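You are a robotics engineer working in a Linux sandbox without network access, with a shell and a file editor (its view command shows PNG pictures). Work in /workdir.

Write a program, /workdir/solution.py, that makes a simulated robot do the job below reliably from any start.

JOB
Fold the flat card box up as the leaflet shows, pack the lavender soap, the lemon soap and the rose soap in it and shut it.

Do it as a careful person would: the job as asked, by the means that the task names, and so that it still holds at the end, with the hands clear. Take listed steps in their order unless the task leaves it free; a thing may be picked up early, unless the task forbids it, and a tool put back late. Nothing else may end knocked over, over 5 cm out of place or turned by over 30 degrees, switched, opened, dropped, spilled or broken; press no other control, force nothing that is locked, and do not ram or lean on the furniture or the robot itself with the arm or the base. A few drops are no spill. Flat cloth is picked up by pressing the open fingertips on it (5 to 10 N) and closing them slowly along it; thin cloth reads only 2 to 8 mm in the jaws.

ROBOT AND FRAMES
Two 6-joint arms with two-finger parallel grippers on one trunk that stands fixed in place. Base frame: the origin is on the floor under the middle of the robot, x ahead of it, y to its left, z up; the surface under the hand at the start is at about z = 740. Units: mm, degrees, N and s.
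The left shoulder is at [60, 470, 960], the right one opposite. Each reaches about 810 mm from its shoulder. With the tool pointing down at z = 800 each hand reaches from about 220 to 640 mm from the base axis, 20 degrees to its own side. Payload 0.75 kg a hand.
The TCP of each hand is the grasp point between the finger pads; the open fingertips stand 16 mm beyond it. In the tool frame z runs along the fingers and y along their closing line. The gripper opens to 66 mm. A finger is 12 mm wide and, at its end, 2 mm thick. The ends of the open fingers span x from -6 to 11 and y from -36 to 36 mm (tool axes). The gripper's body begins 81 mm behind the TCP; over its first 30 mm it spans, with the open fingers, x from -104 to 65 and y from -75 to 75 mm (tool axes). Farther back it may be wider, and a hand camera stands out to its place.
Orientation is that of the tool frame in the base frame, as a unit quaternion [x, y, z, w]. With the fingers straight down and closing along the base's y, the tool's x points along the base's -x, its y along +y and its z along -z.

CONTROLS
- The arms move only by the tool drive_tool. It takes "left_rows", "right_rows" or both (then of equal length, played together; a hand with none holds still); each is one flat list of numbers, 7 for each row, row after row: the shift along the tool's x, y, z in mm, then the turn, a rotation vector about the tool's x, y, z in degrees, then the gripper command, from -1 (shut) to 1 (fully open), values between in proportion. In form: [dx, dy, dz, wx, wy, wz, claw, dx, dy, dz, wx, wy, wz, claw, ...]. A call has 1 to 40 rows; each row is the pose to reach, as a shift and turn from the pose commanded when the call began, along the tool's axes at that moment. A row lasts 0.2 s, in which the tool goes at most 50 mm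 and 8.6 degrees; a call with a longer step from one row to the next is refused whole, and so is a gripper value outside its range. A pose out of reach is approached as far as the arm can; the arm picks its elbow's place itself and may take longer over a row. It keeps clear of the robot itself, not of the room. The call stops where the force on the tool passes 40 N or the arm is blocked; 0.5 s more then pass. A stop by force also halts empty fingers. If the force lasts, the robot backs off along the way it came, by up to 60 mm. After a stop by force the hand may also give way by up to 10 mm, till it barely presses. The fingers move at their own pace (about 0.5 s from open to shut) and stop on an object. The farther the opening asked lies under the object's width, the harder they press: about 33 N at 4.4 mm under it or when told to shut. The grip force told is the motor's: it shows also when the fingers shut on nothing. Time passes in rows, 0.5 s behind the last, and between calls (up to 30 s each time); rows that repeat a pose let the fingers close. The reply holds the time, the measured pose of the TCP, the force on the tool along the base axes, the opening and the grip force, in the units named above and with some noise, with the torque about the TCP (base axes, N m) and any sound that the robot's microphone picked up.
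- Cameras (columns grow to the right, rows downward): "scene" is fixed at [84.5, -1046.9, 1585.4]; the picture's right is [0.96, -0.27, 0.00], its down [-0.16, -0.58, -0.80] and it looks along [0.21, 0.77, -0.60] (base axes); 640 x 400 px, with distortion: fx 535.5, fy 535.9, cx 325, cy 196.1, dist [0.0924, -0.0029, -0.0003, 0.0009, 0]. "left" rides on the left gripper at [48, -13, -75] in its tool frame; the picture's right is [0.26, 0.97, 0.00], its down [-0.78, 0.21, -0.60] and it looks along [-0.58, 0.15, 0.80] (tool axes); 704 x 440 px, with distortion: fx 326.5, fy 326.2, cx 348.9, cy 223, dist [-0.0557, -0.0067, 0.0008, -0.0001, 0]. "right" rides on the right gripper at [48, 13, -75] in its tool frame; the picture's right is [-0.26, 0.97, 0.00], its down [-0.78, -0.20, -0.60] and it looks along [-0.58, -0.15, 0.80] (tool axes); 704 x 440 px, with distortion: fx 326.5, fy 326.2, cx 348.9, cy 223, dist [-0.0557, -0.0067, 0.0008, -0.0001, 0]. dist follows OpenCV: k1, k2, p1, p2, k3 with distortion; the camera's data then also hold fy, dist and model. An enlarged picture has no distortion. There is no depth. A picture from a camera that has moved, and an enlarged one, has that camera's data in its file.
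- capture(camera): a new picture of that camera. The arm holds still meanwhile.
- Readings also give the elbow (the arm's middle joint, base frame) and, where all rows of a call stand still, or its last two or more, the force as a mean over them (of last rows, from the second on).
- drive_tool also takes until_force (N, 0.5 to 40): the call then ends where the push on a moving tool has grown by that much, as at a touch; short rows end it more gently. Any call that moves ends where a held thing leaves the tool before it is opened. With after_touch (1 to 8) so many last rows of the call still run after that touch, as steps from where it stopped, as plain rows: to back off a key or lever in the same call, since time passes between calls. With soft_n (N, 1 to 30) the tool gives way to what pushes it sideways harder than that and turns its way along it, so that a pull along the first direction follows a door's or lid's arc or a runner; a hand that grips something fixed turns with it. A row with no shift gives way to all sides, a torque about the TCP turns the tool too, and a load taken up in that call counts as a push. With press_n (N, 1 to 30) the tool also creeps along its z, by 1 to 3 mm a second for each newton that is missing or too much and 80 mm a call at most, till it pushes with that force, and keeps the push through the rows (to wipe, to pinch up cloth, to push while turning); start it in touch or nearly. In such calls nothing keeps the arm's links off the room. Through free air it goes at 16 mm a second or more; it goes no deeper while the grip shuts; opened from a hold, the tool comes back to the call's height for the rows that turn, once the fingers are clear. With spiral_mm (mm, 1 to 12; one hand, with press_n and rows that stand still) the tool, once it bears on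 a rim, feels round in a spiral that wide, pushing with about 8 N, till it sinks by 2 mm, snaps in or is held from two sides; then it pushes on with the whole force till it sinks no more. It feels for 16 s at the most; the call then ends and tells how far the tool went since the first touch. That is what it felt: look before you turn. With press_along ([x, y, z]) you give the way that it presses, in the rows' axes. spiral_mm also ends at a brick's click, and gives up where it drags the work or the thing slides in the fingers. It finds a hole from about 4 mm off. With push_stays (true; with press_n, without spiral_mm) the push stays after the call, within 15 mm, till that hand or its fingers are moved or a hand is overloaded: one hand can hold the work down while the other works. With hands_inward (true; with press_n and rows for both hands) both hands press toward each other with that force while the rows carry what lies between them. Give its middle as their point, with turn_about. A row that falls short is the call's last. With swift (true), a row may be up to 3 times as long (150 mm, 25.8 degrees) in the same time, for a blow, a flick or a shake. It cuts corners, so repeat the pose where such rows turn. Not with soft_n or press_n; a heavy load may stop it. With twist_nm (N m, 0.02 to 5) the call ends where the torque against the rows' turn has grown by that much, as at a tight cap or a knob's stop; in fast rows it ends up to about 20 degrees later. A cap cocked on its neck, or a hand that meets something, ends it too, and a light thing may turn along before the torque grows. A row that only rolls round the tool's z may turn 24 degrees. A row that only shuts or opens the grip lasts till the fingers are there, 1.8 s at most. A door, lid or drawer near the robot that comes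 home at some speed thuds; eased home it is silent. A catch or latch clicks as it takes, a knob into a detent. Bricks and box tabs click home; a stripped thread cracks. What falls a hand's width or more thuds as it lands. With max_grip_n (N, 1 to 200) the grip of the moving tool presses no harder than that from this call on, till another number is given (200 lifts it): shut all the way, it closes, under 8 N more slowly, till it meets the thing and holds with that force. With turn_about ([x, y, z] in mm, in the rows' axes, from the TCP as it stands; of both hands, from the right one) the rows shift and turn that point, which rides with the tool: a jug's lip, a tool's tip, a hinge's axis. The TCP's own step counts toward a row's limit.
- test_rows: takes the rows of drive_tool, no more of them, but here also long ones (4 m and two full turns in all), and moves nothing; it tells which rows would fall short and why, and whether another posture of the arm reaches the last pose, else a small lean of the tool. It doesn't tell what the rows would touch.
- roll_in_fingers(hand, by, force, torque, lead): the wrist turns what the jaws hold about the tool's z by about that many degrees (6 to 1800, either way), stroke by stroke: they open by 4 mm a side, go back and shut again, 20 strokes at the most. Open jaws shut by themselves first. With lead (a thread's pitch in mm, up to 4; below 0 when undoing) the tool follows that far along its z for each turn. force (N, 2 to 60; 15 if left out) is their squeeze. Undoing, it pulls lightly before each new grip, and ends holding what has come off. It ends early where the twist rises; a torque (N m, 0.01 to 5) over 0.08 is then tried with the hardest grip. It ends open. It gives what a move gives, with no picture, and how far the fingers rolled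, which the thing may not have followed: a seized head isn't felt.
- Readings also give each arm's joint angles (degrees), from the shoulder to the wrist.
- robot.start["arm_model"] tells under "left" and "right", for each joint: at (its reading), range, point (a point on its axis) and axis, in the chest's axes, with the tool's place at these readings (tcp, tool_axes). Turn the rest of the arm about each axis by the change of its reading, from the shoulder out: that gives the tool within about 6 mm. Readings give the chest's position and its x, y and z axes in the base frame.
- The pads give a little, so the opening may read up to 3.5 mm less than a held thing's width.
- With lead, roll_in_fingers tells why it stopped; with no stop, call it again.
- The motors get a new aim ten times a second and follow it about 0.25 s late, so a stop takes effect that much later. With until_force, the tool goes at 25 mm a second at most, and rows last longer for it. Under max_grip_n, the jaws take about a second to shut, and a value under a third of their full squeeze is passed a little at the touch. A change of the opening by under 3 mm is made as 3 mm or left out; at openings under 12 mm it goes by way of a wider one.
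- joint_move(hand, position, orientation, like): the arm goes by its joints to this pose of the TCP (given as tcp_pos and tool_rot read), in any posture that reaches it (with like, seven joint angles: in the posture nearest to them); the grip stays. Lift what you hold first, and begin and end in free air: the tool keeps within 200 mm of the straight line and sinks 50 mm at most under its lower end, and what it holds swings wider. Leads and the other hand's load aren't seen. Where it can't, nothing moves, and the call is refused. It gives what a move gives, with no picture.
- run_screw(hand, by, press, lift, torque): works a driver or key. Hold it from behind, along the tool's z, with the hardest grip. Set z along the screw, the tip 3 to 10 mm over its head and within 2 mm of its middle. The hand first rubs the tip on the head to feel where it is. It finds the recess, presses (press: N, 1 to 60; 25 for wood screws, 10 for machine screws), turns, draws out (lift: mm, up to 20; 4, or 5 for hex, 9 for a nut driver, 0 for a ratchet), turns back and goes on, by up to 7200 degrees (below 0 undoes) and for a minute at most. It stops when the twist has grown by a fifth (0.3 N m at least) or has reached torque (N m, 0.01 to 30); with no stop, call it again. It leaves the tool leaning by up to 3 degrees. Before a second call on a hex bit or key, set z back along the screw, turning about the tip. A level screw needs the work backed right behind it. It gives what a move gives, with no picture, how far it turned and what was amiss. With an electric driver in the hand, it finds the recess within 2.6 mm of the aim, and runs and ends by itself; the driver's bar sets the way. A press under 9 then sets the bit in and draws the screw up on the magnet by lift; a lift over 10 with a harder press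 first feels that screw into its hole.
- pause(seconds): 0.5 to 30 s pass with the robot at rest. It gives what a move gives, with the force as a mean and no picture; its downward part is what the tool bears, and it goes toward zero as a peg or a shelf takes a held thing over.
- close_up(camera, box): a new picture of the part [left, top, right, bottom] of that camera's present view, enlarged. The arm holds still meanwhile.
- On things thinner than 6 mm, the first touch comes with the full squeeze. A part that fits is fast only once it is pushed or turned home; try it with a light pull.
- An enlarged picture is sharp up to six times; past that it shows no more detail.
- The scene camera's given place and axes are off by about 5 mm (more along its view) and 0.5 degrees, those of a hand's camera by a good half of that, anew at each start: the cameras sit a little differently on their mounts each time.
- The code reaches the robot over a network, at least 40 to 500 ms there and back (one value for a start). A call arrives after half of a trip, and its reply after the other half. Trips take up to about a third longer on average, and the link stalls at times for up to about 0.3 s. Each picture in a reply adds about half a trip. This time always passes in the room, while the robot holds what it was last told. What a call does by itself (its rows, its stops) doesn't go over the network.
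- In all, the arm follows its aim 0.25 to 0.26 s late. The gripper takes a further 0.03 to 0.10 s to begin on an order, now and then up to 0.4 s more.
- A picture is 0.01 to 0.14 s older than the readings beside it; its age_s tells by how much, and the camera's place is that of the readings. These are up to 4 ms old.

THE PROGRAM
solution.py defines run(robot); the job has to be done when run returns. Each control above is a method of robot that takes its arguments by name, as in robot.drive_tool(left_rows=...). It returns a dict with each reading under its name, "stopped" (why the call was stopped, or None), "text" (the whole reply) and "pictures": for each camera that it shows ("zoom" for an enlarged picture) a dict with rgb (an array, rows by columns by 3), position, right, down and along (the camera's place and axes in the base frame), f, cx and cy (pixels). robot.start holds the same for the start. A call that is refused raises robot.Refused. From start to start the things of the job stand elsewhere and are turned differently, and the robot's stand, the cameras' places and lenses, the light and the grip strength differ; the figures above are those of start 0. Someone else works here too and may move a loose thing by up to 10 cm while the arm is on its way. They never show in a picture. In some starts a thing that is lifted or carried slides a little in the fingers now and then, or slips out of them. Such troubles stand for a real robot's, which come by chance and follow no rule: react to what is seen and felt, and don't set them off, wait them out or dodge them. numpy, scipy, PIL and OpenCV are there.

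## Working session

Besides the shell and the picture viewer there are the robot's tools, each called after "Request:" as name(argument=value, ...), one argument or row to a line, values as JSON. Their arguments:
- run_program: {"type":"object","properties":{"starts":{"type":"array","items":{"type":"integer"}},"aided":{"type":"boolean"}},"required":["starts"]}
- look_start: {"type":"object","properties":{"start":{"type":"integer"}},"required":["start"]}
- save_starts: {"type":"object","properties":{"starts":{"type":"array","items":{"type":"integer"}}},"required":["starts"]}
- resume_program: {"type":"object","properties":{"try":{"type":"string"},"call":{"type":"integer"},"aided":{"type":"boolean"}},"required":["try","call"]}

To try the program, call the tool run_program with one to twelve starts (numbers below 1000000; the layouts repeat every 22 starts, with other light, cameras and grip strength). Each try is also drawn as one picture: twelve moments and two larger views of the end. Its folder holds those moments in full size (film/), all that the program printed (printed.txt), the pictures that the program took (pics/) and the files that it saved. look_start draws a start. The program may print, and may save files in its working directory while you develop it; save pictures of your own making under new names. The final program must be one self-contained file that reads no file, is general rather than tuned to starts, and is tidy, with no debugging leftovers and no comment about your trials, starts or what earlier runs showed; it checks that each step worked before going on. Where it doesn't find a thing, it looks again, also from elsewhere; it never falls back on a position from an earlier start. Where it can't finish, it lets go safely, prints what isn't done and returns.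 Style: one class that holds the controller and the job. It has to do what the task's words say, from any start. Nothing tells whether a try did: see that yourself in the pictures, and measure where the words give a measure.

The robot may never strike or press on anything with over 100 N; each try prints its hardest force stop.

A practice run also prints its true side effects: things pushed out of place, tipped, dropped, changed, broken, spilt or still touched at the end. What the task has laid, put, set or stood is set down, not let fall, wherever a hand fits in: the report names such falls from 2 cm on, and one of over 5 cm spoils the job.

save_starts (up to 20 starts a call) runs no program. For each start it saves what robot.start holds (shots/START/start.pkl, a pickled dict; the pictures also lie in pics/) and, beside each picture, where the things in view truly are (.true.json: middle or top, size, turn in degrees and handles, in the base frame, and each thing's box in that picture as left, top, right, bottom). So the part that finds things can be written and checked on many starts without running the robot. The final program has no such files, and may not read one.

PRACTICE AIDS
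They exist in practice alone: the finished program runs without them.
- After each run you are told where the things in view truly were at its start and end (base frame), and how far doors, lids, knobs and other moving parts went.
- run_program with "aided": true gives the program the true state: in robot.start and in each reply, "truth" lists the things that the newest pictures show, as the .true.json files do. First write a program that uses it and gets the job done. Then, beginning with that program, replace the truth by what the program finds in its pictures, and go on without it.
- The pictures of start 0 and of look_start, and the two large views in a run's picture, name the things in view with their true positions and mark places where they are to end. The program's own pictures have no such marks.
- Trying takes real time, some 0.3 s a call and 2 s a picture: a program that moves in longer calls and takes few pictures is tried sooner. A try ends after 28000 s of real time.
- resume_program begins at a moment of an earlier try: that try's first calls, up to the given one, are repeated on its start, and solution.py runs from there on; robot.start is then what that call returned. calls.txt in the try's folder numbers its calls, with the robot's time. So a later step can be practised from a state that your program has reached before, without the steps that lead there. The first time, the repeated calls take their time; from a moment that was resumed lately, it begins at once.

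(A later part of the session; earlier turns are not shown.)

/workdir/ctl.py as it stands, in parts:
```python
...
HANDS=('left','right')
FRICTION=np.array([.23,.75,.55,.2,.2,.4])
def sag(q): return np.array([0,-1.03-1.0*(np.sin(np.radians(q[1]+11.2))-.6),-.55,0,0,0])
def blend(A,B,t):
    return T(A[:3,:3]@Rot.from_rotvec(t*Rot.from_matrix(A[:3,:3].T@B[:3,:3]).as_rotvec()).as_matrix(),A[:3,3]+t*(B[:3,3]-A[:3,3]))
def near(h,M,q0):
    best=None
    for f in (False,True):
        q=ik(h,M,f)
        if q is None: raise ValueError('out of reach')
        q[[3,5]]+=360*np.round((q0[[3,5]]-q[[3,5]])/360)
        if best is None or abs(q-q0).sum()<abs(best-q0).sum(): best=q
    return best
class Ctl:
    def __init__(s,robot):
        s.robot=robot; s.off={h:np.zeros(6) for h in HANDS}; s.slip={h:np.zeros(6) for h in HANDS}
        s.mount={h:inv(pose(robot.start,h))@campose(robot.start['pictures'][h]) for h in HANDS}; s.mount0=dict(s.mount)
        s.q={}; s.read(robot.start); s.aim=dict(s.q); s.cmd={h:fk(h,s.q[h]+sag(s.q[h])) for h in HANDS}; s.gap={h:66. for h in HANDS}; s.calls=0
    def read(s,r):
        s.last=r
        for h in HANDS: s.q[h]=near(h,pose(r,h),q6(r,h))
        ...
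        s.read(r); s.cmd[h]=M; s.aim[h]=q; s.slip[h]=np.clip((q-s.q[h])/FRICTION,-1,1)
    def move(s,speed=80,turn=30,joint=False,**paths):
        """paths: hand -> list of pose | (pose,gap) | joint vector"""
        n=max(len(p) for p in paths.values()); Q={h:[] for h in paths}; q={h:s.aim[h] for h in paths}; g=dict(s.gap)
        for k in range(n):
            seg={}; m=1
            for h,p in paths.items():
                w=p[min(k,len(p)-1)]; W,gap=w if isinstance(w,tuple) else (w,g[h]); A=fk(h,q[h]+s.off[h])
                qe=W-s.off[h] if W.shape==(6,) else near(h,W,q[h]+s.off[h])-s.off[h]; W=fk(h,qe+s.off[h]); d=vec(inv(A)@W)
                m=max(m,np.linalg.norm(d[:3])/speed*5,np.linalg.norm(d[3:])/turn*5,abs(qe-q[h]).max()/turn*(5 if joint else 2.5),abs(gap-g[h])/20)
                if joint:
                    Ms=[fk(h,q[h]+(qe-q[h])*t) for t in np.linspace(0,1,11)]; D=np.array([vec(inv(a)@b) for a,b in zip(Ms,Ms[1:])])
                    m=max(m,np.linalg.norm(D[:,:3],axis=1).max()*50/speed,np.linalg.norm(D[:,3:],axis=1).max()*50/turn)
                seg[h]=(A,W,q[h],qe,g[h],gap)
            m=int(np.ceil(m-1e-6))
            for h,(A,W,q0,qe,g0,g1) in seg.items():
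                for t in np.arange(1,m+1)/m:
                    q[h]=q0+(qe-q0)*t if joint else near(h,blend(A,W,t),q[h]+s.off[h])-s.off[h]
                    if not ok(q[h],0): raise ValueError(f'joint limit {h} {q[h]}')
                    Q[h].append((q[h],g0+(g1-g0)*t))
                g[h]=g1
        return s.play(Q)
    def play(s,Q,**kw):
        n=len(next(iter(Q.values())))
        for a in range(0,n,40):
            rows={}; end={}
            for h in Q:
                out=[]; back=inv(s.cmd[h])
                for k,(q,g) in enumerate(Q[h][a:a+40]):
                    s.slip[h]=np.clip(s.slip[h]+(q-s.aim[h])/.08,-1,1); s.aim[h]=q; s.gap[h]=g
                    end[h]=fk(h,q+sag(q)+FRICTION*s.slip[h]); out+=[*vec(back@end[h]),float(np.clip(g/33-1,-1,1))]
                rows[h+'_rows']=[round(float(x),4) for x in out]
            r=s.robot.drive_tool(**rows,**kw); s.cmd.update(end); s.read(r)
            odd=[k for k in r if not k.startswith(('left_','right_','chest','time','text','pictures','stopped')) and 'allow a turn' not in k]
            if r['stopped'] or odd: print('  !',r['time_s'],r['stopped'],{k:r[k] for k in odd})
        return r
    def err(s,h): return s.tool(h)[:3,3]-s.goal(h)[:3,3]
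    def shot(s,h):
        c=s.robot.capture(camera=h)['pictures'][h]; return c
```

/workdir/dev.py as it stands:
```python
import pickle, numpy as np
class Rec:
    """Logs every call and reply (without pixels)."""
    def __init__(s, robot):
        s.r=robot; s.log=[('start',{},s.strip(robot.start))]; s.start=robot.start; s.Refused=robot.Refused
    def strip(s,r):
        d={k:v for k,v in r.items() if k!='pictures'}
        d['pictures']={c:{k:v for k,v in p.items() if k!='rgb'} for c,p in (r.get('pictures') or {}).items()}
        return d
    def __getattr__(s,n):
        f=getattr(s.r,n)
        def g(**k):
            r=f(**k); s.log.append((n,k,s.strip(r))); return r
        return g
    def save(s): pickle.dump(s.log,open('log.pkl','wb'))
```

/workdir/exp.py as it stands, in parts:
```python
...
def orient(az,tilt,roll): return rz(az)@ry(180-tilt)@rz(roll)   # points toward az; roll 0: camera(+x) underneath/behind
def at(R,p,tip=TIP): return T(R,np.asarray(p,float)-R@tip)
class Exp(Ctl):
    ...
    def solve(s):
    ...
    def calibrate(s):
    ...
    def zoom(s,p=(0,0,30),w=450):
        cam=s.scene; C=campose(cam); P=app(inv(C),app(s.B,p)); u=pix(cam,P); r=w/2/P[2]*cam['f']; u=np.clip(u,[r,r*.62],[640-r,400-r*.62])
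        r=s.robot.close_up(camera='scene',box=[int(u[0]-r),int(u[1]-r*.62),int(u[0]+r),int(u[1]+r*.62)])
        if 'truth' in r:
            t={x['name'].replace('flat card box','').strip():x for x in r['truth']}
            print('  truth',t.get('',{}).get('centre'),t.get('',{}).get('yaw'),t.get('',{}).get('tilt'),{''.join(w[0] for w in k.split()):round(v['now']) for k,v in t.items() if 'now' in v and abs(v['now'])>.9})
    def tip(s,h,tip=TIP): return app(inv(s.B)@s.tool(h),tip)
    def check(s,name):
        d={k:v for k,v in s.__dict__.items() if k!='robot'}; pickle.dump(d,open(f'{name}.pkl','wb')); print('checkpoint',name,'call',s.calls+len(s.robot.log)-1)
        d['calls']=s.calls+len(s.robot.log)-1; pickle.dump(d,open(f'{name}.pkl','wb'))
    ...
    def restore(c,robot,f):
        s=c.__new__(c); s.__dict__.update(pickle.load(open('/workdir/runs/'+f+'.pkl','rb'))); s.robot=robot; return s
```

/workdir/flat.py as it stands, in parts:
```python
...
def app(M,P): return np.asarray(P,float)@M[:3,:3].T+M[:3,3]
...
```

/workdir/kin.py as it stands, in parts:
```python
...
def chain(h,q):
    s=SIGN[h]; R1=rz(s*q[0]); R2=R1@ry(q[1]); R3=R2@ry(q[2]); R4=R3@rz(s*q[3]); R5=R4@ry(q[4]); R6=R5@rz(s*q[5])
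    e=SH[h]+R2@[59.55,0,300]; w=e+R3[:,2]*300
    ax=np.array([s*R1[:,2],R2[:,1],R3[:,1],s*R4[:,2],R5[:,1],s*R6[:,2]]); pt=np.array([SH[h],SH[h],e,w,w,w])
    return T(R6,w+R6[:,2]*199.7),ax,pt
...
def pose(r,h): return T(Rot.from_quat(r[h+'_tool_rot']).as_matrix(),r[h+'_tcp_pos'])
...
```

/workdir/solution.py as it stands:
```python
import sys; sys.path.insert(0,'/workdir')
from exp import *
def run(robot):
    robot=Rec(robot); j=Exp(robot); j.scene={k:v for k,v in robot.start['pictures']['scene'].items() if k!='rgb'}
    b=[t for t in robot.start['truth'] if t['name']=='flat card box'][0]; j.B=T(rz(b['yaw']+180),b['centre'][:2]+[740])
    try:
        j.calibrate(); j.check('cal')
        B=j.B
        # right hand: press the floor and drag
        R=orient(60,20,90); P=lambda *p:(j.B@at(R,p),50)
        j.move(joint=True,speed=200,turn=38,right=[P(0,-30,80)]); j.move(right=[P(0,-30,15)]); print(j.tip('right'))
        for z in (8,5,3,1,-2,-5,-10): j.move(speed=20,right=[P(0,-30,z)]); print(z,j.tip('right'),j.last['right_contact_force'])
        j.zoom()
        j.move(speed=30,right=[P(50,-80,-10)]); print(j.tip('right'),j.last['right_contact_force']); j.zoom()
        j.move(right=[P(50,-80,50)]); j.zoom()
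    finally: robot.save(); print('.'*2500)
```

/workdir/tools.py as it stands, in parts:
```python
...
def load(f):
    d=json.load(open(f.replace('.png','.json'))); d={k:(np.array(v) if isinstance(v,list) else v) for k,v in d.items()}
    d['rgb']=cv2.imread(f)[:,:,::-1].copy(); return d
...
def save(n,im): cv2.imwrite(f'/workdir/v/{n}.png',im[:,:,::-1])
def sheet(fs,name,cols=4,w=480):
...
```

Request:
run_program(
  starts=[4],
  aided=true,
)

```text
start 4: the program crashed; ended at 27 s after 15 calls; force stops 0; side effects: none; picture: runs/007_start4/film.png
truly, at the start (base frame, mm): flat card box middle [330.0, 0.0, 741.0], turned -180.0 degrees; lavender soap middle [239.0, 316.0, 761.0], turned -78.0 degrees; flat card box inside top [330.0, -2.0, 743.0], turned -180.0 degrees; lemon soap middle [318.0, 330.0, 761.0], turned -83.0 degrees; rose soap middle [397.0, 343.0, 761.0], turned -77.0 degrees; flat card box right side middle [214.0, 0.0, 741.0], turned to 0.0 degrees (shut 90.0, open 0.0); flat card box front wall middle [330.0, 120.0, 741.0], turned to -0.0 degrees (shut 90.0, open 0.0); flat card box right front ear middle [214.0, 122.0, 741.0], turned to -0.0 degrees (shut 90.0, open 0.0); flat card box back wall middle [330.0, -121.0, 741.0], turned to -0.0 degrees (shut 90.0, open 0.0); flat card box wall top middle [330.0, 148.0, 741.0], turned to -0.0 degrees (shut 90.0, open 0.0); flat card box right back ear middle [215.0, -121.0, 741.0], turned to 0.0 degrees (shut 90.0, open 0.0); flat card box left side middle [446.0, 0.0, 741.0], turned to 0.0 degrees (shut 90.0, open 0.0); flat card box inner wall middle [330.0, 175.0, 741.0], turned to 0.0 degrees (shut 90.0, open 0.0); flat card box left front ear middle [446.0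, 122.0, 741.0], turned to -0.0 degrees (shut 90.0, open 0.0); flat card box left back ear middle [445.0, -121.0, 741.0], turned to 0.0 degrees (shut 90.0, open 0.0); flat card box lid middle [330.0, -237.0, 741.0], turned to 0.0 degrees (shut 90.0, open 0.0)
truly, at the end (base frame, mm): flat card box middle [330.0, 0.0, 741.0], turned -180.0 degrees; lavender soap middle [239.0, 316.0, 761.0], turned -78.0 degrees; flat card box inside top [330.0, -2.0, 743.0], turned -180.0 degrees; lemon soap middle [318.0, 330.0, 761.0], turned -83.0 degrees; rose soap middle [397.0, 343.0, 761.0], turned -77.0 degrees; flat card box left side middle [446.0, 0.0, 741.0], turned to 0.0 degrees (shut 90.0, open 0.0); flat card box left back ear middle [445.0, -121.0, 741.0], turned to 0.0 degrees (shut 90.0, open 0.0); flat card box back wall middle [330.0, -121.0, 741.0], turned to -0.0 degrees (shut 90.0, open 0.0); flat card box left front ear middle [446.0, 122.0, 741.0], turned to -0.0 degrees (shut 90.0, open 0.0); flat card box left lid wing middle [436.0, -240.0, 741.0], turned to 0.0 degrees (shut 90.0, open 0.0); flat card box front wall middle [330.0, 120.0, 741.0], turned to -0.0 degrees (shut 90.0, open 0.0); flat card box lid middle [330.0, -237.0, 741.0], turned to 0.0 degrees (shut 90.0, open 0.0); flat card box wall top middle [330.0, 148.0, 741.0], turned to -0.0 degrees (shut 90.0, open 0.0); flat card box right side middle [214.0, 0.0, 741.0], turned to 0.0 degrees (shut 90.0, open 0.0); flat card box right back ear middle [215.0, -121.0, 741.0], turned to 0.0 degrees (shut 90.0, open 0.0); flat card box inner wall middle [330.0, 175.0, 741.0], turned to 0.0 degrees (shut 90.0, open 0.0)
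truly, parts that move: flat card box right side turns from 90 (shut) to 0 (open) degrees: 0 at the start, 0 to 0 on the way, 0 at the end; flat card box front wall turns from 90 (shut) to 0 (open) degrees: -0 at the start, -0 to -0 on the way, -0 at the end; flat card box right front ear turns from 90 (shut) to 0 (open) degrees: -0 at the start, -0 to -0 on the way, -0 at the end; flat card box back wall turns from 90 (shut) to 0 (open) degrees: -0 at the start, -0 to -0 on the way, -0 at the end; flat card box wall top turns from 90 (shut) to 0 (open) degrees: -0 at the start, -0 to -0 on the way, -0 at the end; flat card box right back ear turns from 90 (shut) to 0 (open) degrees: 0 at the start, 0 to 0 on the way, 0 at the end; flat card box left side turns from 90 (shut) to 0 (open) degrees: 0 at the start, 0 to 0 on the way, 0 at the end; flat card box inner wall turns from 90 (shut) to 0 (open) degrees: 0 at the start, 0 to 0 on the way, 0 at the end
............................................................................................................................................................................................................................................................................................................................................................................................................................................................................................................................................................................................................................................................................................................................................................................................................................................................................................................................................................................................................................................................................................................................................................................................................................................................................................................................................................
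Traceback (most recent call last):
  File "solution.py", line 7, in run
    j.calibrate(); j.check('cal')
    ~~~~~~~~~~~^^
  File "/workdir/exp.py", line 48, in calibrate
    s.park(h)
    ~~~~~~^^^
  File "/workdir/exp.py", line 11, in park
    def park(s,*hs): s.move(joint=True,speed=200,turn=38,**{h:[ik(h,s.PARK[h])] for h in hs})
                     ~~~~~~^^^^^^^^^^^^^^^^^^^^^^^^^^^^^^^^^^^^^^^^^^^^^^^^^^^^^^^^^^^^^^^^^^
  File "/workdir/ctl.py", line 49, in move
    return s.play(Q)
           ~~~~~~^^^
  File "/workdir/ctl.py", line 60, in play
    r=s.robot.drive_tool(**rows,**kw); s.cmd.update(end); s.read(r)
  File "/workdir/dev.py", line 13, in g
    r=f(**k); s.log.append((n,k,s.strip(r))); return r
Refused: row 1 steps farther than a row can; nothing moved
```

```bash
cd /workdir; cat > last.sh <<'E'
#!/bin/bash
# last.sh [cols] [w] [pattern] [slice]: print output of the newest run and sheet its pictures
d=${D:-$(ls -d runs/* | tail -1)}; echo $d; grep -v '^\.\.\.\.' $d/printed.txt | cut -c1-260 | tail -${N:-60}
python3 -c "
from tools import *
fs=sorted(glob.glob('$d/pics/*${3:-zoom}*.png'))[${4:-:}]
if fs: sheet(fs,'s',${1:-3},${2:-480})"
E
chmod +x last.sh; ./last.sh
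```

```text
runs/007_start4
  ! 9.4 None {'truth': [{'name': 'flat card box', 'centre': [330.0, 0.0, 741.0], 'size': [183.0, 193.0, 3.0], 'yaw': -180.0, 'tilt': 0, 'foot_top_z': [740.0, 743.0]}, {'name': 'lavender soap', 'centre': [239.0, 316.0, 761.0], 'size': [75.0, 46.0, 22.0], 'yaw':
  ! 13.5 None {'truth': [{'name': 'flat card box', 'centre': [330.0, 0.0, 741.0], 'size': [183.0, 193.0, 3.0], 'yaw': -180.0, 'tilt': 0, 'foot_top_z': [740.0, 743.0]}, {'name': 'lavender soap', 'centre': [239.0, 316.0, 761.0], 'size': [75.0, 46.0, 22.0], 'yaw'
  ! 17.0 None {'truth': [{'name': 'flat card box', 'centre': [330.0, 0.0, 741.0], 'size': [183.0, 193.0, 3.0], 'yaw': -180.0, 'tilt': 0, 'foot_top_z': [740.0, 743.0]}, {'name': 'lavender soap', 'centre': [239.0, 316.0, 761.0], 'size': [75.0, 46.0, 22.0], 'yaw'
  ! 20.5 None {'truth': [{'name': 'flat card box', 'centre': [330.0, 0.0, 741.0], 'size': [183.0, 193.0, 3.0], 'yaw': -180.0, 'tilt': 0, 'foot_top_z': [740.0, 743.0]}, {'name': 'lavender soap', 'centre': [239.0, 316.0, 761.0], 'size': [75.0, 46.0, 22.0], 'yaw'
  ! 23.4 None {'truth': [{'name': 'flat card box', 'centre': [330.0, 0.0, 741.0], 'size': [183.0, 193.0, 3.0], 'yaw': -180.0, 'tilt': 0, 'foot_top_z': [740.0, 743.0]}, {'name': 'lavender soap', 'centre': [239.0, 316.0, 761.0], 'size': [75.0, 46.0, 22.0], 'yaw'
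  ! 26.1 None {'truth': [{'name': 'flat card box', 'centre': [330.0, 0.0, 741.0], 'size': [183.0, 193.0, 3.0], 'yaw': -180.0, 'tilt': 0, 'foot_top_z': [740.0, 743.0]}, {'name': 'lavender soap', 'centre': [239.0, 316.0, 761.0], 'size': [75.0, 46.0, 22.0], 'yaw'
Traceback (most recent call last):
  File "solution.py", line 7, in run
    j.calibrate(); j.check('cal')
    ~~~~~~~~~~~^^
  File "/workdir/exp.py", line 48, in calibrate
    s.park(h)
    ~~~~~~^^^
  File "/workdir/exp.py", line 11, in park
    def park(s,*hs): s.move(joint=True,speed=200,turn=38,**{h:[ik(h,s.PARK[h])] for h in hs})
                     ~~~~~~^^^^^^^^^^^^^^^^^^^^^^^^^^^^^^^^^^^^^^^^^^^^^^^^^^^^^^^^^^^^^^^^^^
  File "/workdir/ctl.py", line 49, in move
    return s.play(Q)
           ~~~~~~^^^
  File "/workdir/ctl.py", line 60, in play
    r=s.robot.drive_tool(**rows,**kw); s.cmd.update(end); s.read(r)
  File "/workdir/dev.py", line 13, in g
    r=f(**k); s.log.append((n,k,s.strip(r))); return r
Refused: row 1 steps farther than a row can; nothing moved
```

```bash
cd /workdir; python3 - <<'E'
s=open('ctl.py').read()
a=s.index('    def play('); b=s.index('    def err(')
s=s[:a]+'''    def play(s,Q,**kw):
        n=len(next(iter(Q.values()))); seq=[]; prev={h:s.cmd[h] for h in Q}
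        for k in range(n):
            now={}
            for h in Q:
                q,s.gap[h]=Q[h][k]; s.slip[h]=np.clip(s.slip[h]+(q-s.aim[h])/.08,-1,1); s.aim[h]=q
                now[h]=fk(h,q+sag(q)+FRICTION*s.slip[h])
            D=np.array([vec(inv(prev[h])@now[h]) for h in Q])
            m=int(max(np.linalg.norm(D[:,:3],axis=1).max()/48,np.linalg.norm(D[:,3:],axis=1).max()/8.3))+1
            seq+=[{h:(blend(prev[h],now[h],(i+1)/m),s.gap[h]) for h in Q} for i in range(m)]; prev=now
        for a in range(0,len(seq),40):
            part=seq[a:a+40]
            rows={h+'_rows':[round(float(x),4) for w in part for x in (*vec(inv(s.cmd[h])@w[h][0]),np.clip(w[h][1]/33-1,-1,1))] for h in Q}
            r=s.robot.drive_tool(**rows,**kw); s.cmd.update({h:part[-1][h][0] for h in Q}); s.read(r)
            odd=[k for k in r if not k.startswith(('left_','right_','chest','time','text','pictures','stopped','truth')) and 'allow a turn' not in k]
            if r['stopped'] or odd: print('  !',r['time_s'],r['stopped'],{k:r[k] for k in odd})
        return r
'''+s[b:]
s=s.replace("speed=80,turn=30","speed=80,turn=30")
open('ctl.py','w').write(s)
E
sed -i "s/; print('.'\*2500)//" solution.py; sed -i 's/turn=38/turn=35/g' exp.py solution.py
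```

```text
(no output)
```

Request:
run_program(
  starts=[4],
  aided=true,
)

```text
start 4: the program ran to its end; ended at 82 s after 42 calls; force stops 0; side effects: none; picture: runs/008_start4/film.png
truly, at the start (base frame, mm): flat card box middle [330.0, 0.0, 741.0], turned -180.0 degrees; lavender soap middle [239.0, 316.0, 761.0], turned -78.0 degrees; flat card box inside top [330.0, -2.0, 743.0], turned -180.0 degrees; lemon soap middle [318.0, 330.0, 761.0], turned -83.0 degrees; rose soap middle [397.0, 343.0, 761.0], turned -77.0 degrees; flat card box right side middle [214.0, 0.0, 741.0], turned to 0.0 degrees (shut 90.0, open 0.0); flat card box front wall middle [330.0, 120.0, 741.0], turned to -0.0 degrees (shut 90.0, open 0.0); flat card box right front ear middle [214.0, 122.0, 741.0], turned to -0.0 degrees (shut 90.0, open 0.0); flat card box back wall middle [330.0, -121.0, 741.0], turned to -0.0 degrees (shut 90.0, open 0.0); flat card box wall top middle [330.0, 148.0, 741.0], turned to -0.0 degrees (shut 90.0, open 0.0); flat card box right back ear middle [215.0, -121.0, 741.0], turned to 0.0 degrees (shut 90.0, open 0.0); flat card box left side middle [446.0, 0.0, 741.0], turned to 0.0 degrees (shut 90.0, open 0.0); flat card box inner wall middle [330.0, 175.0, 741.0], turned to 0.0 degrees (shut 90.0, open 0.0); flat card box left front ear middle [446.0, 122.0, 741.0], turned to -0.0 degrees (shut 90.0, open 0.0); flat card box left back ear middle [445.0, -121.0, 741.0], turned to 0.0 degrees (shut 90.0, open 0.0); flat card box lid middle [330.0, -237.0, 741.0], turned to 0.0 degrees (shut 90.0, open 0.0)
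truly, at the end (base frame, mm): flat card box middle [373.0, -23.0, 741.0], turned 179.0 degrees; lavender soap middle [239.0, 316.0, 761.0], turned -78.0 degrees; flat card box inside top [373.0, -25.0, 743.0], turned 179.0 degrees; lemon soap middle [318.0, 330.0, 761.0], turned -83.0 degrees; rose soap middle [397.0, 343.0, 761.0], turned -77.0 degrees; flat card box back wall middle [371.0, -144.0, 742.0], turned to 0.0 degrees (shut 90.0, open 0.0); flat card box left back ear middle [486.0, -145.0, 742.0], turned to 0.3 degrees (shut 90.0, open 0.0); flat card box left side middle [488.0, -25.0, 742.0], turned to 0.3 degrees (shut 90.0, open 0.0); flat card box right back ear middle [256.0, -142.0, 742.0], turned to 0.2 degrees (shut 90.0, open 0.0); flat card box right side middle [257.0, -22.0, 742.0], turned to 0.2 degrees (shut 90.0, open 0.0); flat card box lid middle [369.0, -260.0, 742.0], turned to -0.0 degrees (shut 90.0, open 0.0); flat card box front wall middle [374.0, 97.0, 742.0], turned to 0.1 degrees (shut 90.0, open 0.0); flat card box left lid wing middle [475.0, -264.0, 742.0], turned to 0.0 degrees (shut 90.0, open 0.0); flat card box right lid wing middle [264.0, -261.0, 742.0], turned to 0.0 degrees (shut 90.0, open 0.0); flat card box wall top middle [375.0, 125.0, 742.0], turned to -0.0 degrees (shut 90.0, open 0.0); flat card box left front ear middle [490.0, 98.0, 742.0], turned to 0.2 degrees (shut 90.0, open 0.0)
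truly, parts that move: flat card box right side turns from 90 (shut) to 0 (open) degrees: 0 at the start, 0 to 0.2 on the way, 0.2 at the end; flat card box front wall turns from 90 (shut) to 0 (open) degrees: -0 at the start, -0 to 0.3 on the way, 0.1 at the end; flat card box right front ear turns from 90 (shut) to 0 (open) degrees: -0 at the start, -0 to 0.4 on the way, 0.3 at the end; flat card box back wall turns from 90 (shut) to 0 (open) degrees: -0 at the start, -0 to 0.2 on the way, 0 at the end; flat card box wall top turns from 90 (shut) to 0 (open) degrees: -0 at the start, -0 to -0 on the way, -0 at the end; flat card box right back ear turns from 90 (shut) to 0 (open) degrees: 0 at the start, 0 to 0.2 on the way, 0.2 at the end; flat card box left side turns from 90 (shut) to 0 (open) degrees: 0 at the start, 0 to 0.3 on the way, 0.3 at the end; flat card box inner wall turns from 90 (shut) to 0 (open) degrees: 0 at the start, 0 to 0 on the way, -0 at the end
cal [327.1  -2.3 741.5   0. ] [[-0.3  0.  -0.3  1.4  1.1 -0.7]
 [ 1.6  0.6 -2.6 -0.1 -0.  -0. ]
 [ 0.8  0.2 -0.3 -2.2  0.9 -0.7]
 [-0.6  0.9  3.7  0.1 -0.  -0. ]] 0.44078845466416744
checkpoint cal call 28
[ -2.3 -29.9  15.5]
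8 [ -2.6 -30.7  10.4] [-3.1, -4.9, 7.7]
5 [ -2.5 -30.6  10.2] [-6.3, -9.9, 14.5]
3 [ -1.2 -28.8  10.2] [-6.4, -11.2, 14.4]
1 [  0.6 -25.6  10.3] [-4.6, -6.9, 18.4]
-2 [  1.2 -25.1  10.1] [-7.8, -12.2, 20.5]
-5 [  2.  -23.3  10.3] [-9.0, -13.6, 21.8]
-10 [  3.7 -20.5  10.7] [-8.5, -15.3, 26.0]
  truth [336.0, 10.0, 741.0] 180.0 0 {}
[ 43.  -59.   11.4] [-2.8, 6.9, 8.0]
  truth [371.0, -17.0, 741.0] 179.0 0 {}
  truth [373.0, -23.0, 741.0] 179.0 0 {}
```

```bash
cd /workdir
cat > solution.py <<'E'
import sys; sys.path.insert(0,'/workdir')
from exp import *
def run(robot):
    robot=Rec(robot); j=Exp.restore(robot,'008_start4/cal')
    try:
        R=orient(50,25,0); H=lambda *p:(j.B@at(R,p),50)
        j.move(joint=True,speed=200,turn=35,right=[H(-10,-20,80)]); j.move(right=[H(-10,-20,10)]); j.move(speed=20,right=[H(-10,-20,-6)]); print(j.tip('right'),j.last['right_contact_force'])
        R2=orient(-130,40,-90); g=66; s=-np.sign(R2[2,1]); tp=np.array([[-2,s*g/2,16],[7,s*g/2,16]]); tp=tp[np.argmin((tp@R2.T)[:,0])]
        W=lambda u,z:(j.B@at(R2,[91.5+u,75,z],tp),g)
        print(tp,ik('left',W(60,0)[0]))
        j.move(joint=True,speed=200,turn=35,left=[W(62,80)]); j.move(left=[W(62,10)]); j.move(speed=20,left=[W(62,-4)]); print(j.tip('left',tp)); j.zoom((100,60,20),300)
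        for u,z in ((50,-3),(44,-2),(42,5),(38,14),(30,24)):
            j.move(speed=20,left=[W(u,z)]); print(u,z,j.tip('left',tp)-[91.5,0,0],j.last['left_contact_force'],j.tip('right')); j.zoom((100,60,20),300)
        for a in (60,90,110,130):
            u,z=36*np.cos(np.radians(a)),36*np.sin(np.radians(a))+2
            j.move(speed=30,left=[W(u,z)]); print(a,j.tip('left',tp)-[91.5,0,0],j.last['left_contact_force'],j.tip('right')); j.zoom((100,60,20),300)
            if a>80:
                j.move(speed=60,left=[W(0,38),W(30,42)]); j.zoom((100,60,20),300); j.move(speed=60,left=[W(10,36)])
    finally: robot.save()
E
```

```text
(no output)
```

Request:
resume_program(
  try="008_start4",
  call=28,
  aided=true,
)

```text
start 4: the program ran to its end; ended at 101 s after 34 calls; force stops 0; side effects: soap box is still touched; picture: runs/009_start4/film.png
truly, at the start (base frame, mm): flat card box middle [330.0, 0.0, 741.0], turned -180.0 degrees; lavender soap middle [239.0, 316.0, 761.0], turned -78.0 degrees; flat card box inside top [330.0, -2.0, 743.0], turned -180.0 degrees; lemon soap middle [318.0, 330.0, 761.0], turned -83.0 degrees; rose soap middle [397.0, 343.0, 761.0], turned -77.0 degrees; flat card box right side middle [214.0, 0.0, 741.0], turned to 0.0 degrees (shut 90.0, open 0.0); flat card box front wall middle [330.0, 120.0, 741.0], turned to -0.0 degrees (shut 90.0, open 0.0); flat card box right front ear middle [214.0, 122.0, 741.0], turned to -0.0 degrees (shut 90.0, open 0.0); flat card box back wall middle [330.0, -121.0, 741.0], turned to -0.0 degrees (shut 90.0, open 0.0); flat card box wall top middle [330.0, 148.0, 741.0], turned to -0.0 degrees (shut 90.0, open 0.0); flat card box right back ear middle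 [215.0, -121.0, 741.0], turned to 0.0 degrees (shut 90.0, open 0.0); flat card box left side middle [446.0, 0.0, 741.0], turned to 0.0 degrees (shut 90.0, open 0.0); flat card box inner wall middle [330.0, 175.0, 741.0], turned to 0.0 degrees (shut 90.0, open 0.0); flat card box left front ear middle [446.0, 122.0, 741.0], turned to -0.0 degrees (shut 90.0, open 0.0); flat card box left back ear middle [445.0, -121.0, 741.0], turned to 0.0 degrees (shut 90.0, open 0.0); flat card box lid middle [330.0, -237.0, 741.0], turned to 0.0 degrees (shut 90.0, open 0.0)
truly, at the end (base frame, mm): flat card box middle [333.0, 8.0, 741.0], turned -179.0 degrees; lavender soap middle [239.0, 316.0, 761.0], turned -78.0 degrees; flat card box inside top [333.0, 6.0, 743.0], turned -179.0 degrees; lemon soap middle [318.0, 330.0, 761.0], turned -83.0 degrees; rose soap middle [397.0, 343.0, 761.0], turned -77.0 degrees; flat card box left side middle [449.0, 9.0, 741.0], turned to 0.0 degrees (shut 90.0, open 0.0); flat card box left front ear middle [447.0, 131.0, 742.0], turned to 0.0 degrees (shut 90.0, open 0.0); flat card box back wall middle [334.0, -113.0, 741.0], turned to 0.0 degrees (shut 90.0, open 0.0); flat card box right side middle [217.0, 7.0, 742.0], turned to 0.0 degrees (shut 90.0, open 0.0); flat card box front wall middle [332.0, 129.0, 742.0], turned to 0.1 degrees (shut 90.0, open 0.0); flat card box right back ear middle [219.0, -114.0, 742.0], turned to 0.0 degrees (shut 90.0, open 0.0); flat card box wall top middle [331.0, 156.0, 742.0], turned to -0.0 degrees (shut 90.0, open 0.0); flat card box left back ear middle [450.0, -111.0, 742.0], turned to 0.0 degrees (shut 90.0, open 0.0); flat card box inner wall middle [331.0, 183.0, 742.0], turned to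 -0.0 degrees (shut 90.0, open 0.0); flat card box right front ear middle [216.0, 129.0, 742.0], turned to -0.0 degrees (shut 90.0, open 0.0); flat card box lid middle [335.0, -228.0, 741.0], turned to -0.0 degrees (shut 90.0, open 0.0)
truly, parts that move: flat card box right side turns from 90 (shut) to 0 (open) degrees: 0 at the start, 0 to 0 on the way, 0 at the end; flat card box front wall turns from 90 (shut) to 0 (open) degrees: -0 at the start, -0 to 0.1 on the way, 0.1 at the end; flat card box right front ear turns from 90 (shut) to 0 (open) degrees: -0 at the start, -0 to -0 on the way, -0 at the end; flat card box back wall turns from 90 (shut) to 0 (open) degrees: -0 at the start, -0 to -0 on the way, 0 at the end; flat card box wall top turns from 90 (shut) to 0 (open) degrees: -0 at the start, -0 to -0 on the way, -0 at the end; flat card box right back ear turns from 90 (shut) to 0 (open) degrees: 0 at the start, 0 to 0 on the way, 0 at the end; flat card box left side turns from 90 (shut) to 0 (open) degrees: 0 at the start, 0 to 0 on the way, 0 at the end; flat card box inner wall turns from 90 (shut) to 0 (open) degrees: 0 at the start, 0 to 0 on the way, -0 at the end
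[ -8.8 -13.8   3.9] [-5.8, -9.9, 14.8]
[ 7. 33. 16.] [ 32.4  68.5  38.3  40.   82.  -16.6]
[152.2  72.1   1.2]
  truth [333.0, 6.0, 741.0] 180.0 0 {}
50 -3 [55.6 76.1  1.4] [18.0, -10.8, -1.8] [ -8.1 -12.3   3.9]
  truth [333.0, 6.0, 741.0] 180.0 0 {}
44 -2 [52.4 78.6  1.6] [19.2, -8.9, -3.4] [ -8.3 -12.3   3.8]
  truth [333.0, 7.0, 741.0] -180.0 0 {}
42 5 [49.2 80.3  4.3] [16.1, -8.6, -3.7] [ -8.7 -11.3   3.9]
  truth [333.0, 7.0, 741.0] -179.0 0 {}
38 14 [39.2 76.9 11.2] [15.9, -9.7, -6.2] [ -8.7 -11.3   3.9]
  truth [333.0, 7.0, 741.0] -179.0 0 {}
30 24 [30.8 76.8 23. ] [16.1, -10.9, -5.5] [ -8.6 -11.2   3.9]
  truth [333.0, 7.0, 741.0] -179.0 0 {}
60 [18.9 77.1 31.1] [14.5, -8.8, -4.5] [ -8.6 -11.1   3.9]
  truth [333.0, 7.0, 741.0] -179.0 0 {}
90 [ 0.8 76.1 37.4] [13.6, -8.8, -3.5] [ -8.5 -11.1   3.9]
  truth [333.0, 7.0, 741.0] -179.0 0 {}
  truth [333.0, 7.0, 741.0] -179.0 0 {}
110 [-11.4  75.9  34.2] [12.3, -8.8, -5.0] [ -8.4 -10.9   3.9]
  truth [333.0, 8.0, 741.0] -179.0 0 {}
  truth [333.0, 8.0, 741.0] -179.0 0 {}
130 [-22.5  75.1  28.1] [11.8, -8.5, -4.7] [ -8.2 -11.    4. ]
  truth [333.0, 8.0, 741.0] -179.0 0 {}
  truth [333.0, 8.0, 741.0] -179.0 0 {}
```

```bash
cd /workdir; N=0 ./last.sh 4 440 zoom 1:13
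```

```text
runs/009_start4
```

View /workdir/v/s.png

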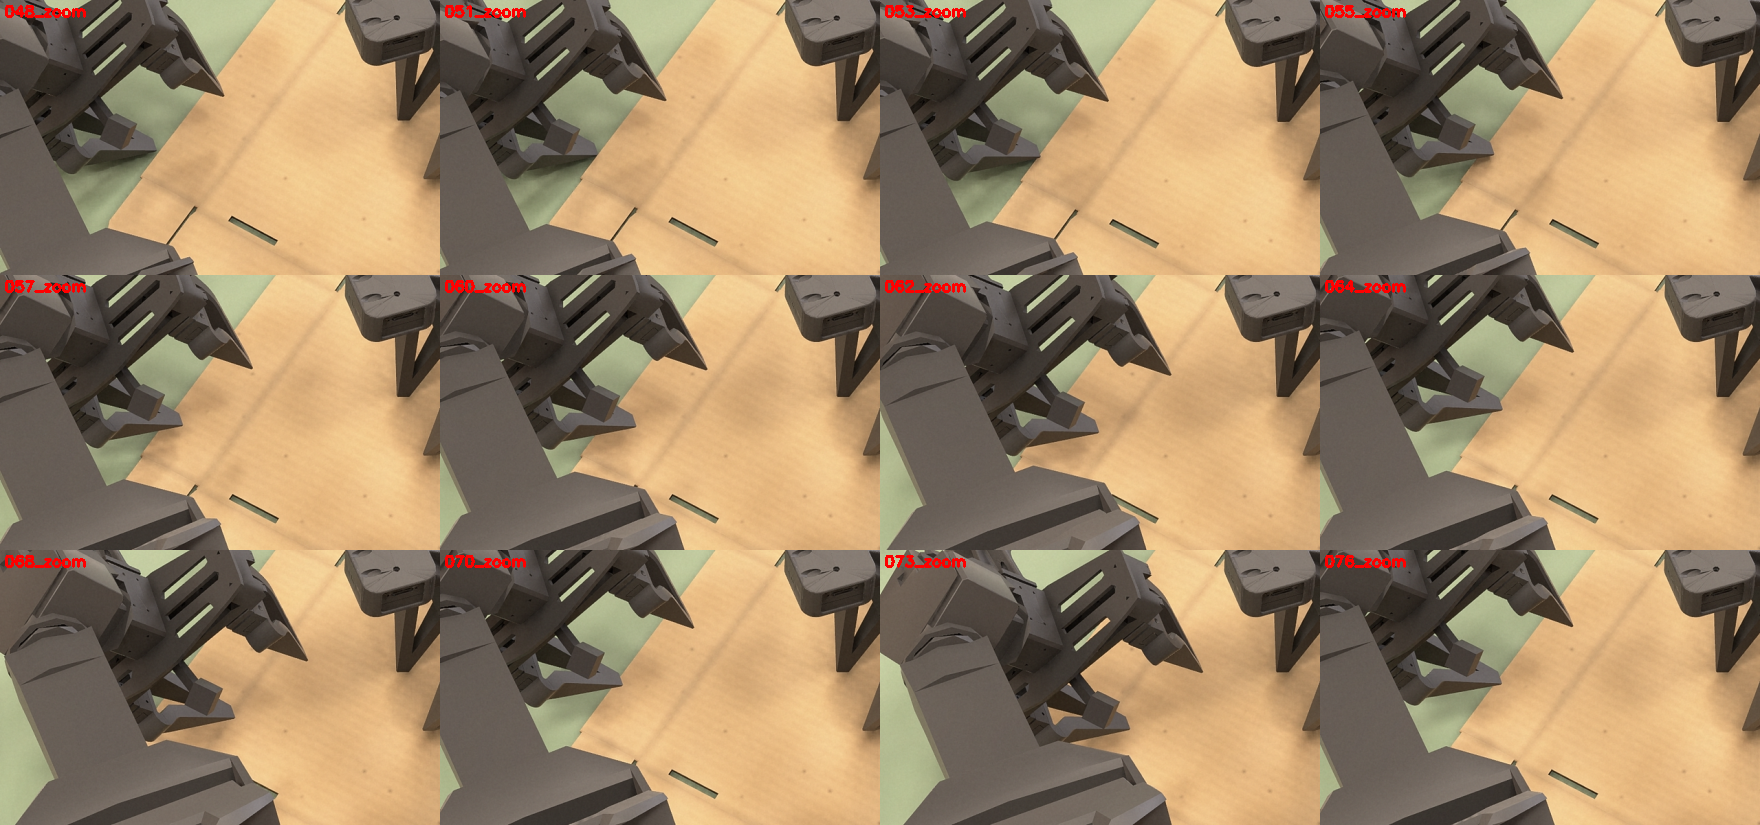

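```bash
cd /workdir; cat > cal5.py <<'E'
from ctl import *
np.set_printoptions(precision=2,suppress=True,linewidth=200)
def cmds(log,cmd):
    for n,a,r in log[1:]:
        if n=='joint_move': cmd[a['hand']]=T(Rot.from_quat(a['orientation']).as_matrix(),a['position']); yield a['hand'],cmd[a['hand']],r
        if n=='drive_tool':
            for h in HANDS:
                if h+'_rows' in a: cmd[h]=cmd[h]@mat(np.array(a[h+'_rows'][-7:])); yield h,cmd[h],r
rows=[]
cmd={}
for run in ('006_start4','008_start4'):
  log=pickle.load(open(f'runs/{run}/log.pkl','rb'))
  for h,C,r in cmds(log,cmd):
    q=near(h,pose(r,h),q6(r,h)); e=near(h,C,q)-q; rows.append((h,q,e,np.array(r[h+'_contact_force']),np.array(r[h+'_ft_torque'])))
E=np.array([r[2]-sag(r[1]) for r in rows])
for L in (0,-50,-100,-150,-200):
    TA=[]
    for h,q,e,F,Tq in rows:
        M,ax,pt=chain(h,q); p=M[:3,3]+M[:3,2]*L; TA.append(np.cross(ax,(p-pt)/1000)@F+ax@Tq*0)
    TA=np.array(TA); print('L',L)
    for j in range(3):
        A=np.c_[E,np.ones(len(E))]; x=np.linalg.lstsq(A,TA[:,j],rcond=None)[0]; print('  ',j+1,x,(A@x-TA[:,j]).std().round(2),TA[:,j].std().round(2))
E
python3 cal5.py
```

```text
L 0
   1 [-1.43  0.06 -0.17 -0.18  0.    0.15  0.08] 0.5 0.71
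   2 [-0.47 -2.39 -2.63 -0.36  0.52  0.86  0.33] 1.08 2.57
   3 [-0.35  0.16 -4.31 -0.19 -1.56  0.5   0.24] 1.14 2.45
L -50
   1 [-1.33  0.05 -0.12 -0.22  0.02  0.09  0.07] 0.41 0.62
   2 [-0.45 -2.54 -2.11 -0.33  0.77  0.85  0.31] 0.94 2.62
   3 [-0.34  0.01 -3.79 -0.17 -1.32  0.49  0.22] 0.97 2.09
L -100
   1 [-1.22  0.04 -0.07 -0.26  0.05  0.04  0.06] 0.32 0.54
   2 [-0.44 -2.68 -1.59 -0.31  1.02  0.83  0.29] 0.81 2.73
   3 [-0.32 -0.14 -3.27 -0.14 -1.07  0.48  0.2 ] 0.8 1.74
L -150
   1 [-1.11  0.03 -0.03 -0.29  0.07 -0.02  0.05] 0.26 0.49
   2 [-0.42 -2.83 -1.06 -0.28  1.27  0.82  0.27] 0.7 2.89
   3 [-0.3  -0.28 -2.75 -0.12 -0.82  0.46  0.18] 0.64 1.41
L -200
   1 [-1.01  0.02  0.02 -0.33  0.09 -0.08  0.04] 0.23 0.45
   2 [-0.41 -2.98 -0.54 -0.26  1.52  0.81  0.25] 0.64 3.08
   3 [-0.29 -0.43 -2.23 -0.1  -0.57  0.45  0.16] 0.49 1.11
```

```bash
cd /workdir; cat >> cal5.py <<'E'
Js=[];
for h,q,e,F,Tq in rows:
    M,ax,pt=chain(h,q); Js.append(np.c_[np.cross(ax,(M[:3,3]-pt)/1000),ax])
F=np.array([r[3] for r in rows]); Tq=np.array([r[4] for r in rows])
def model(x,mode):
    out=[]
    for J,e in zip(Js,E):
        tau=-x[:6]*e+x[6:12]
        if mode==0: w=np.linalg.lstsq(J[:,:3],tau,rcond=None)[0]
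        elif mode==1: w=np.linalg.solve(J.T@J+np.diag([x[12]**2]*3+[x[13]**2]*3),J.T@tau)[:3]
        elif mode==2: w=np.linalg.solve(J[:3,:3],tau[:3])
        out.append(w)
    return np.array(out)
for mode in range(3):
    r=least_squares(lambda x:np.r_[(model(x,mode)-F).ravel(),x[6:12]*.3],np.r_[1,3,2,.2,.6,.2,np.zeros(6),.02,.1]); print(mode,r.x,r.fun.std(),F.std())
for j in range(3,6):
    t=np.array([J[j,3:]@t for J,t in zip(Js,Tq)]); A=np.c_[E,np.ones(len(E))]; x=np.linalg.lstsq(A,t,rcond=None)[0]; print(j+1,x,(A@x-t).std(),t.std())
E
python3 cal5.py | tail -6
```

```text
0 [  1.21   2.77   4.61   4.     4.55 -21.83  -0.     0.59  -0.59   0.52   1.34   0.     0.02   0.1 ] 2.486805940472194 6.756412318548139
1 [ 0.81  2.76  1.39 -0.56 -0.36  0.23 -0.06 -0.23  0.11 -0.1  -0.05  0.03  0.    0.  ] 2.3108080628523036 6.756412318548139
2 [ 1.28  2.57  1.96 -3.05 -0.14 10.28  0.01 -0.17  0.29  0.    0.    0.    0.02  0.1 ] 3.105344146009546 6.756412318548139
4 [-0.04 -0.   -0.01 -0.11 -0.01 -0.09 -0.01] 0.04377126591572816 0.06213679488998856
5 [ 0.09  0.12  0.08  0.05 -0.27 -0.18 -0.  ] 0.12349256738391781 0.22048004299787816
6 [-0.04 -0.01 -0.02 -0.12 -0.01 -0.14 -0.  ] 0.03817829107941348 0.07027225378392189
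```

```bash
cd /workdir
python3 - <<'E'
s=open('ctl.py').read()
s=s.replace("def sag(q)","STIFF=np.array([.9,2.8,2.2,.18,.5,.18])\ndef jac(h,q,tip=(2.5,0,16)):\n    M,ax,pt=chain(h,q); return np.cross(ax,(app(M,tip)-pt)/1000)\ndef sag(q)")
s=s.replace("W,gap=w if isinstance(w,tuple) else (w,g[h]);","w=w if isinstance(w,tuple) else (w,); W,gap,F=w+(None,g[h],f[h])[len(w):]; F=np.array(F,float);")
s=s.replace("g=dict(s.gap)\n","g=dict(s.gap); f=dict(s.load)\n")
s=s.replace("abs(gap-g[h])/20)","abs(gap-g[h])/20,np.linalg.norm(F-f[h])/2)")
s=s.replace("seg[h]=(A,W,q[h],qe,g[h],gap)","seg[h]=(A,W,q[h],qe,g[h],gap,F)").replace("(A,W,q0,qe,g0,g1) in","(A,W,q0,qe,g0,g1,F) in")
s=s.replace("Q[h].append((q[h],g0+(g1-g0)*t))","Q[h].append((q[h],g0+(g1-g0)*t,f[h]+(F-f[h])*t))").replace("g[h]=g1\n","g[h]=g1; f[h]=F\n")
s=s.replace("q,s.gap[h]=Q[h][k];","q,s.gap[h],s.load[h]=Q[h][k];").replace("FRICTION*s.slip[h])","FRICTION*s.slip[h]+jac(h,q)@s.load[h]/STIFF)")
s=s.replace("s.calls=0","s.calls=0; s.load={h:np.zeros(3) for h in HANDS}")
open('ctl.py','w').write(s)
s=open('exp.py').read()
s=s.replace("s=c.__new__(c);","s=c.__new__(c); s.load={h:np.zeros(3) for h in HANDS};")
open('exp.py','w').write(s)
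E
cat > solution.py <<'E'
import sys; sys.path.insert(0,'/workdir')
from exp import *
def run(robot):
    robot=Rec(robot); j=Exp.restore(robot,'008_start4/cal')
    try:
        R=orient(50,25,0); H=lambda p,F=0:(j.B@at(R,p),50,[0,0,-F])
        j.move(joint=True,speed=200,turn=35,right=[H([-20,-20,80])]); j.move(right=[H([-20,-20,10])]); j.move(speed=20,right=[H([-20,-20,2])]); print(j.tip('right'),j.last['right_contact_force'])
        for F in (2,5,10): j.move(speed=20,right=[H([-20,-20,2],F)]); print(F,j.tip('right'),j.last['right_contact_force'],np.round(j.q['right']-j.aim['right'],2))
        R2=orient(-130,40,-90); g=66; s=-np.sign(R2[2,1]); tp=np.array([[-2,s*g/2,16],[7,s*g/2,16]]); tp=tp[np.argmin((tp@R2.T)[:,0])]
        W=lambda u,z,fu=0,fz=0:(j.B@at(R2,[91.5+u,75,z],tp),g,[fu,0,fz])
        j.move(joint=True,speed=200,turn=35,left=[W(58,80)]); j.move(left=[W(58,10)]); j.move(speed=20,left=[W(58,0,0,-1)]); print(j.tip('left',tp)); j.zoom((100,60,20),300)
        for w in ((48,0,-2,-1),(48,0,-5,-1),(48,1,-5,1),(48,2,-5,2),(48,3,-5,3),(48,4,-5,4),(45,10,-5,4)):
            j.move(speed=20,left=[W(*w)]); t=j.tip('left',tp)-[91.5,0,0]; print(w,t,j.last['left_contact_force'],j.tip('right')); j.zoom((100,60,20),300)
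            if t[2]>15: break
        j.move(speed=40,left=[W(20,40)]);j.move(speed=40,left=[W(50,50)]); j.zoom((100,60,20),300)
    finally: robot.save()
E
```

```text
(no output)
```

Request:
resume_program(
  try="008_start4",
  call=28,
  aided=true,
)

```text
start 4: the program ran to its end; ended at 92 s after 27 calls; force stops 0; side effects: soap box is still touched; picture: runs/010_start4/film.png
truly, at the start (base frame, mm): flat card box middle [330.0, 0.0, 741.0], turned -180.0 degrees; lavender soap middle [239.0, 316.0, 761.0], turned -78.0 degrees; flat card box inside top [330.0, -2.0, 743.0], turned -180.0 degrees; lemon soap middle [318.0, 330.0, 761.0], turned -83.0 degrees; rose soap middle [397.0, 343.0, 761.0], turned -77.0 degrees; flat card box right side middle [214.0, 0.0, 741.0], turned to 0.0 degrees (shut 90.0, open 0.0); flat card box front wall middle [330.0, 120.0, 741.0], turned to -0.0 degrees (shut 90.0, open 0.0); flat card box right front ear middle [214.0, 122.0, 741.0], turned to -0.0 degrees (shut 90.0, open 0.0); flat card box back wall middle [330.0, -121.0, 741.0], turned to -0.0 degrees (shut 90.0, open 0.0); flat card box wall top middle [330.0, 148.0, 741.0], turned to -0.0 degrees (shut 90.0, open 0.0); flat card box right back ear middle [215.0, -121.0, 741.0], turned to 0.0 degrees (shut 90.0, open 0.0); flat card box left side middle [446.0, 0.0, 741.0], turned to 0.0 degrees (shut 90.0, open 0.0); flat card box inner wall middle [330.0, 175.0, 741.0], turned to 0.0 degrees (shut 90.0, open 0.0); flat card box left front ear middle [446.0, 122.0, 741.0], turned to -0.0 degrees (shut 90.0, open 0.0); flat card box left back ear middle [445.0, -121.0, 741.0], turned to 0.0 degrees (shut 90.0, open 0.0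); flat card box lid middle [330.0, -237.0, 741.0], turned to 0.0 degrees (shut 90.0, open 0.0)
truly, at the end (base frame, mm): flat card box middle [328.0, 1.0, 741.0], turned -179.0 degrees; lavender soap middle [239.0, 316.0, 761.0], turned -78.0 degrees; flat card box inside top [328.0, 0.0, 743.0], turned -179.0 degrees; lemon soap middle [318.0, 330.0, 761.0], turned -83.0 degrees; rose soap middle [397.0, 343.0, 761.0], turned -77.0 degrees; flat card box right side middle [212.0, -1.0, 741.0], turned to 0.1 degrees (shut 90.0, open 0.0); flat card box back wall middle [330.0, -119.0, 741.0], turned to 0.1 degrees (shut 90.0, open 0.0); flat card box left side middle [444.0, 3.0, 741.0], turned to 0.0 degrees (shut 90.0, open 0.0); flat card box left front ear middle [442.0, 126.0, 742.0], turned to -0.0 degrees (shut 90.0, open 0.0); flat card box right back ear middle [215.0, -121.0, 742.0], turned to 0.1 degrees (shut 90.0, open 0.0); flat card box front wall middle [326.0, 122.0, 742.0], turned to 0.0 degrees (shut 90.0, open 0.0); flat card box left back ear middle [445.0, -117.0, 742.0], turned to 0.0 degrees (shut 90.0, open 0.0); flat card box right front ear middle [211.0, 122.0, 742.0], turned to -0.0 degrees (shut 90.0, open 0.0); flat card box wall top middle [326.0, 149.0, 742.0], turned to -0.0 degrees (shut 90.0, open 0.0); flat card box inner wall middle [325.0, 176.0, 742.0], turned to -0.0 degrees (shut 90.0, open 0.0); flat card box lid middle [332.0, -235.0, 742.0], turned to -0.0 degrees (shut 90.0, open 0.0)
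truly, parts that move: flat card box right side turns from 90 (shut) to 0 (open) degrees: 0 at the start, 0 to 0.1 on the way, 0.1 at the end; flat card box front wall turns from 90 (shut) to 0 (open) degrees: -0 at the start, -0 to -0 on the way, 0 at the end; flat card box right front ear turns from 90 (shut) to 0 (open) degrees: -0 at the start, -0 to -0 on the way, -0 at the end; flat card box back wall turns from 90 (shut) to 0 (open) degrees: -0 at the start, -0 to 0.1 on the way, 0.1 at the end; flat card box wall top turns from 90 (shut) to 0 (open) degrees: -0 at the start, -0 to -0 on the way, -0 at the end; flat card box right back ear turns from 90 (shut) to 0 (open) degrees: 0 at the start, 0 to 0.1 on the way, 0.1 at the end; flat card box left side turns from 90 (shut) to 0 (open) degrees: 0 at the start, 0 to 0 on the way, 0 at the end; flat card box inner wall turns from 90 (shut) to 0 (open) degrees: 0 at the start, 0 to 0 on the way, -0 at the end
[-21.1 -18.9   4.2] [-3.9, -7.4, 7.1]
2 [-21.1 -18.6   3.9] [-3.6, -5.1, 9.1] [ 0.2 -0.2  0.1  0.  -0.1  0.2]
5 [-21.  -18.6   3.7] [-2.4, -4.5, 11.7] [ 0.3 -0.1 -0.1 -0.6  0.3  0.7]
10 [-21.3 -18.4   3.6] [-1.0, -2.2, 19.8] [ 0.3 -0.1 -0.2 -0.   0.4  0.2]
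[148.1  73.7   1.2]
  truth [331.0, 1.0, 741.0] 180.0 0 {}
(48, 0, -2, -1) [50.1 77.3  1.6] [19.3, -10.8, -3.7] [-21.3 -18.3   3.5]
  truth [331.0, 1.0, 741.0] 180.0 0 {}
(48, 0, -5, -1) [48.5 78.3  1.8] [6.9, 1.4, -1.8] [-21.9 -18.2   3.6]
  truth [329.0, 1.0, 741.0] -179.0 0 {}
(48, 1, -5, 1) [26.1 61.3  5.4] [12.4, -7.9, -4.3] [-22.9 -18.    3.5]
  truth [328.0, 1.0, 741.0] -179.0 0 {}
(48, 2, -5, 2) [15.6 53.7  7.8] [3.5, -2.6, -3.8] [-23.  -18.1   3.4]
  truth [328.0, 1.0, 741.0] -179.0 0 {}
(48, 3, -5, 3) [15.1 51.7 10.4] [16.2, -12.5, -6.6] [-23.  -18.1   3.4]
  truth [328.0, 1.0, 741.0] -179.0 0 {}
(48, 4, -5, 4) [12.5 51.2 12.4] [-1.4, 0.9, -4.0] [-23.  -18.1   3.4]
  truth [328.0, 1.0, 741.0] -179.0 0 {}
(45, 10, -5, 4) [15.6 48.7 20.8] [16.4, -12.2, -6.3] [-22.9 -18.    3.4]
  truth [328.0, 1.0, 741.0] -179.0 0 {}
  truth [328.0, 1.0, 741.0] -179.0 0 {}
```

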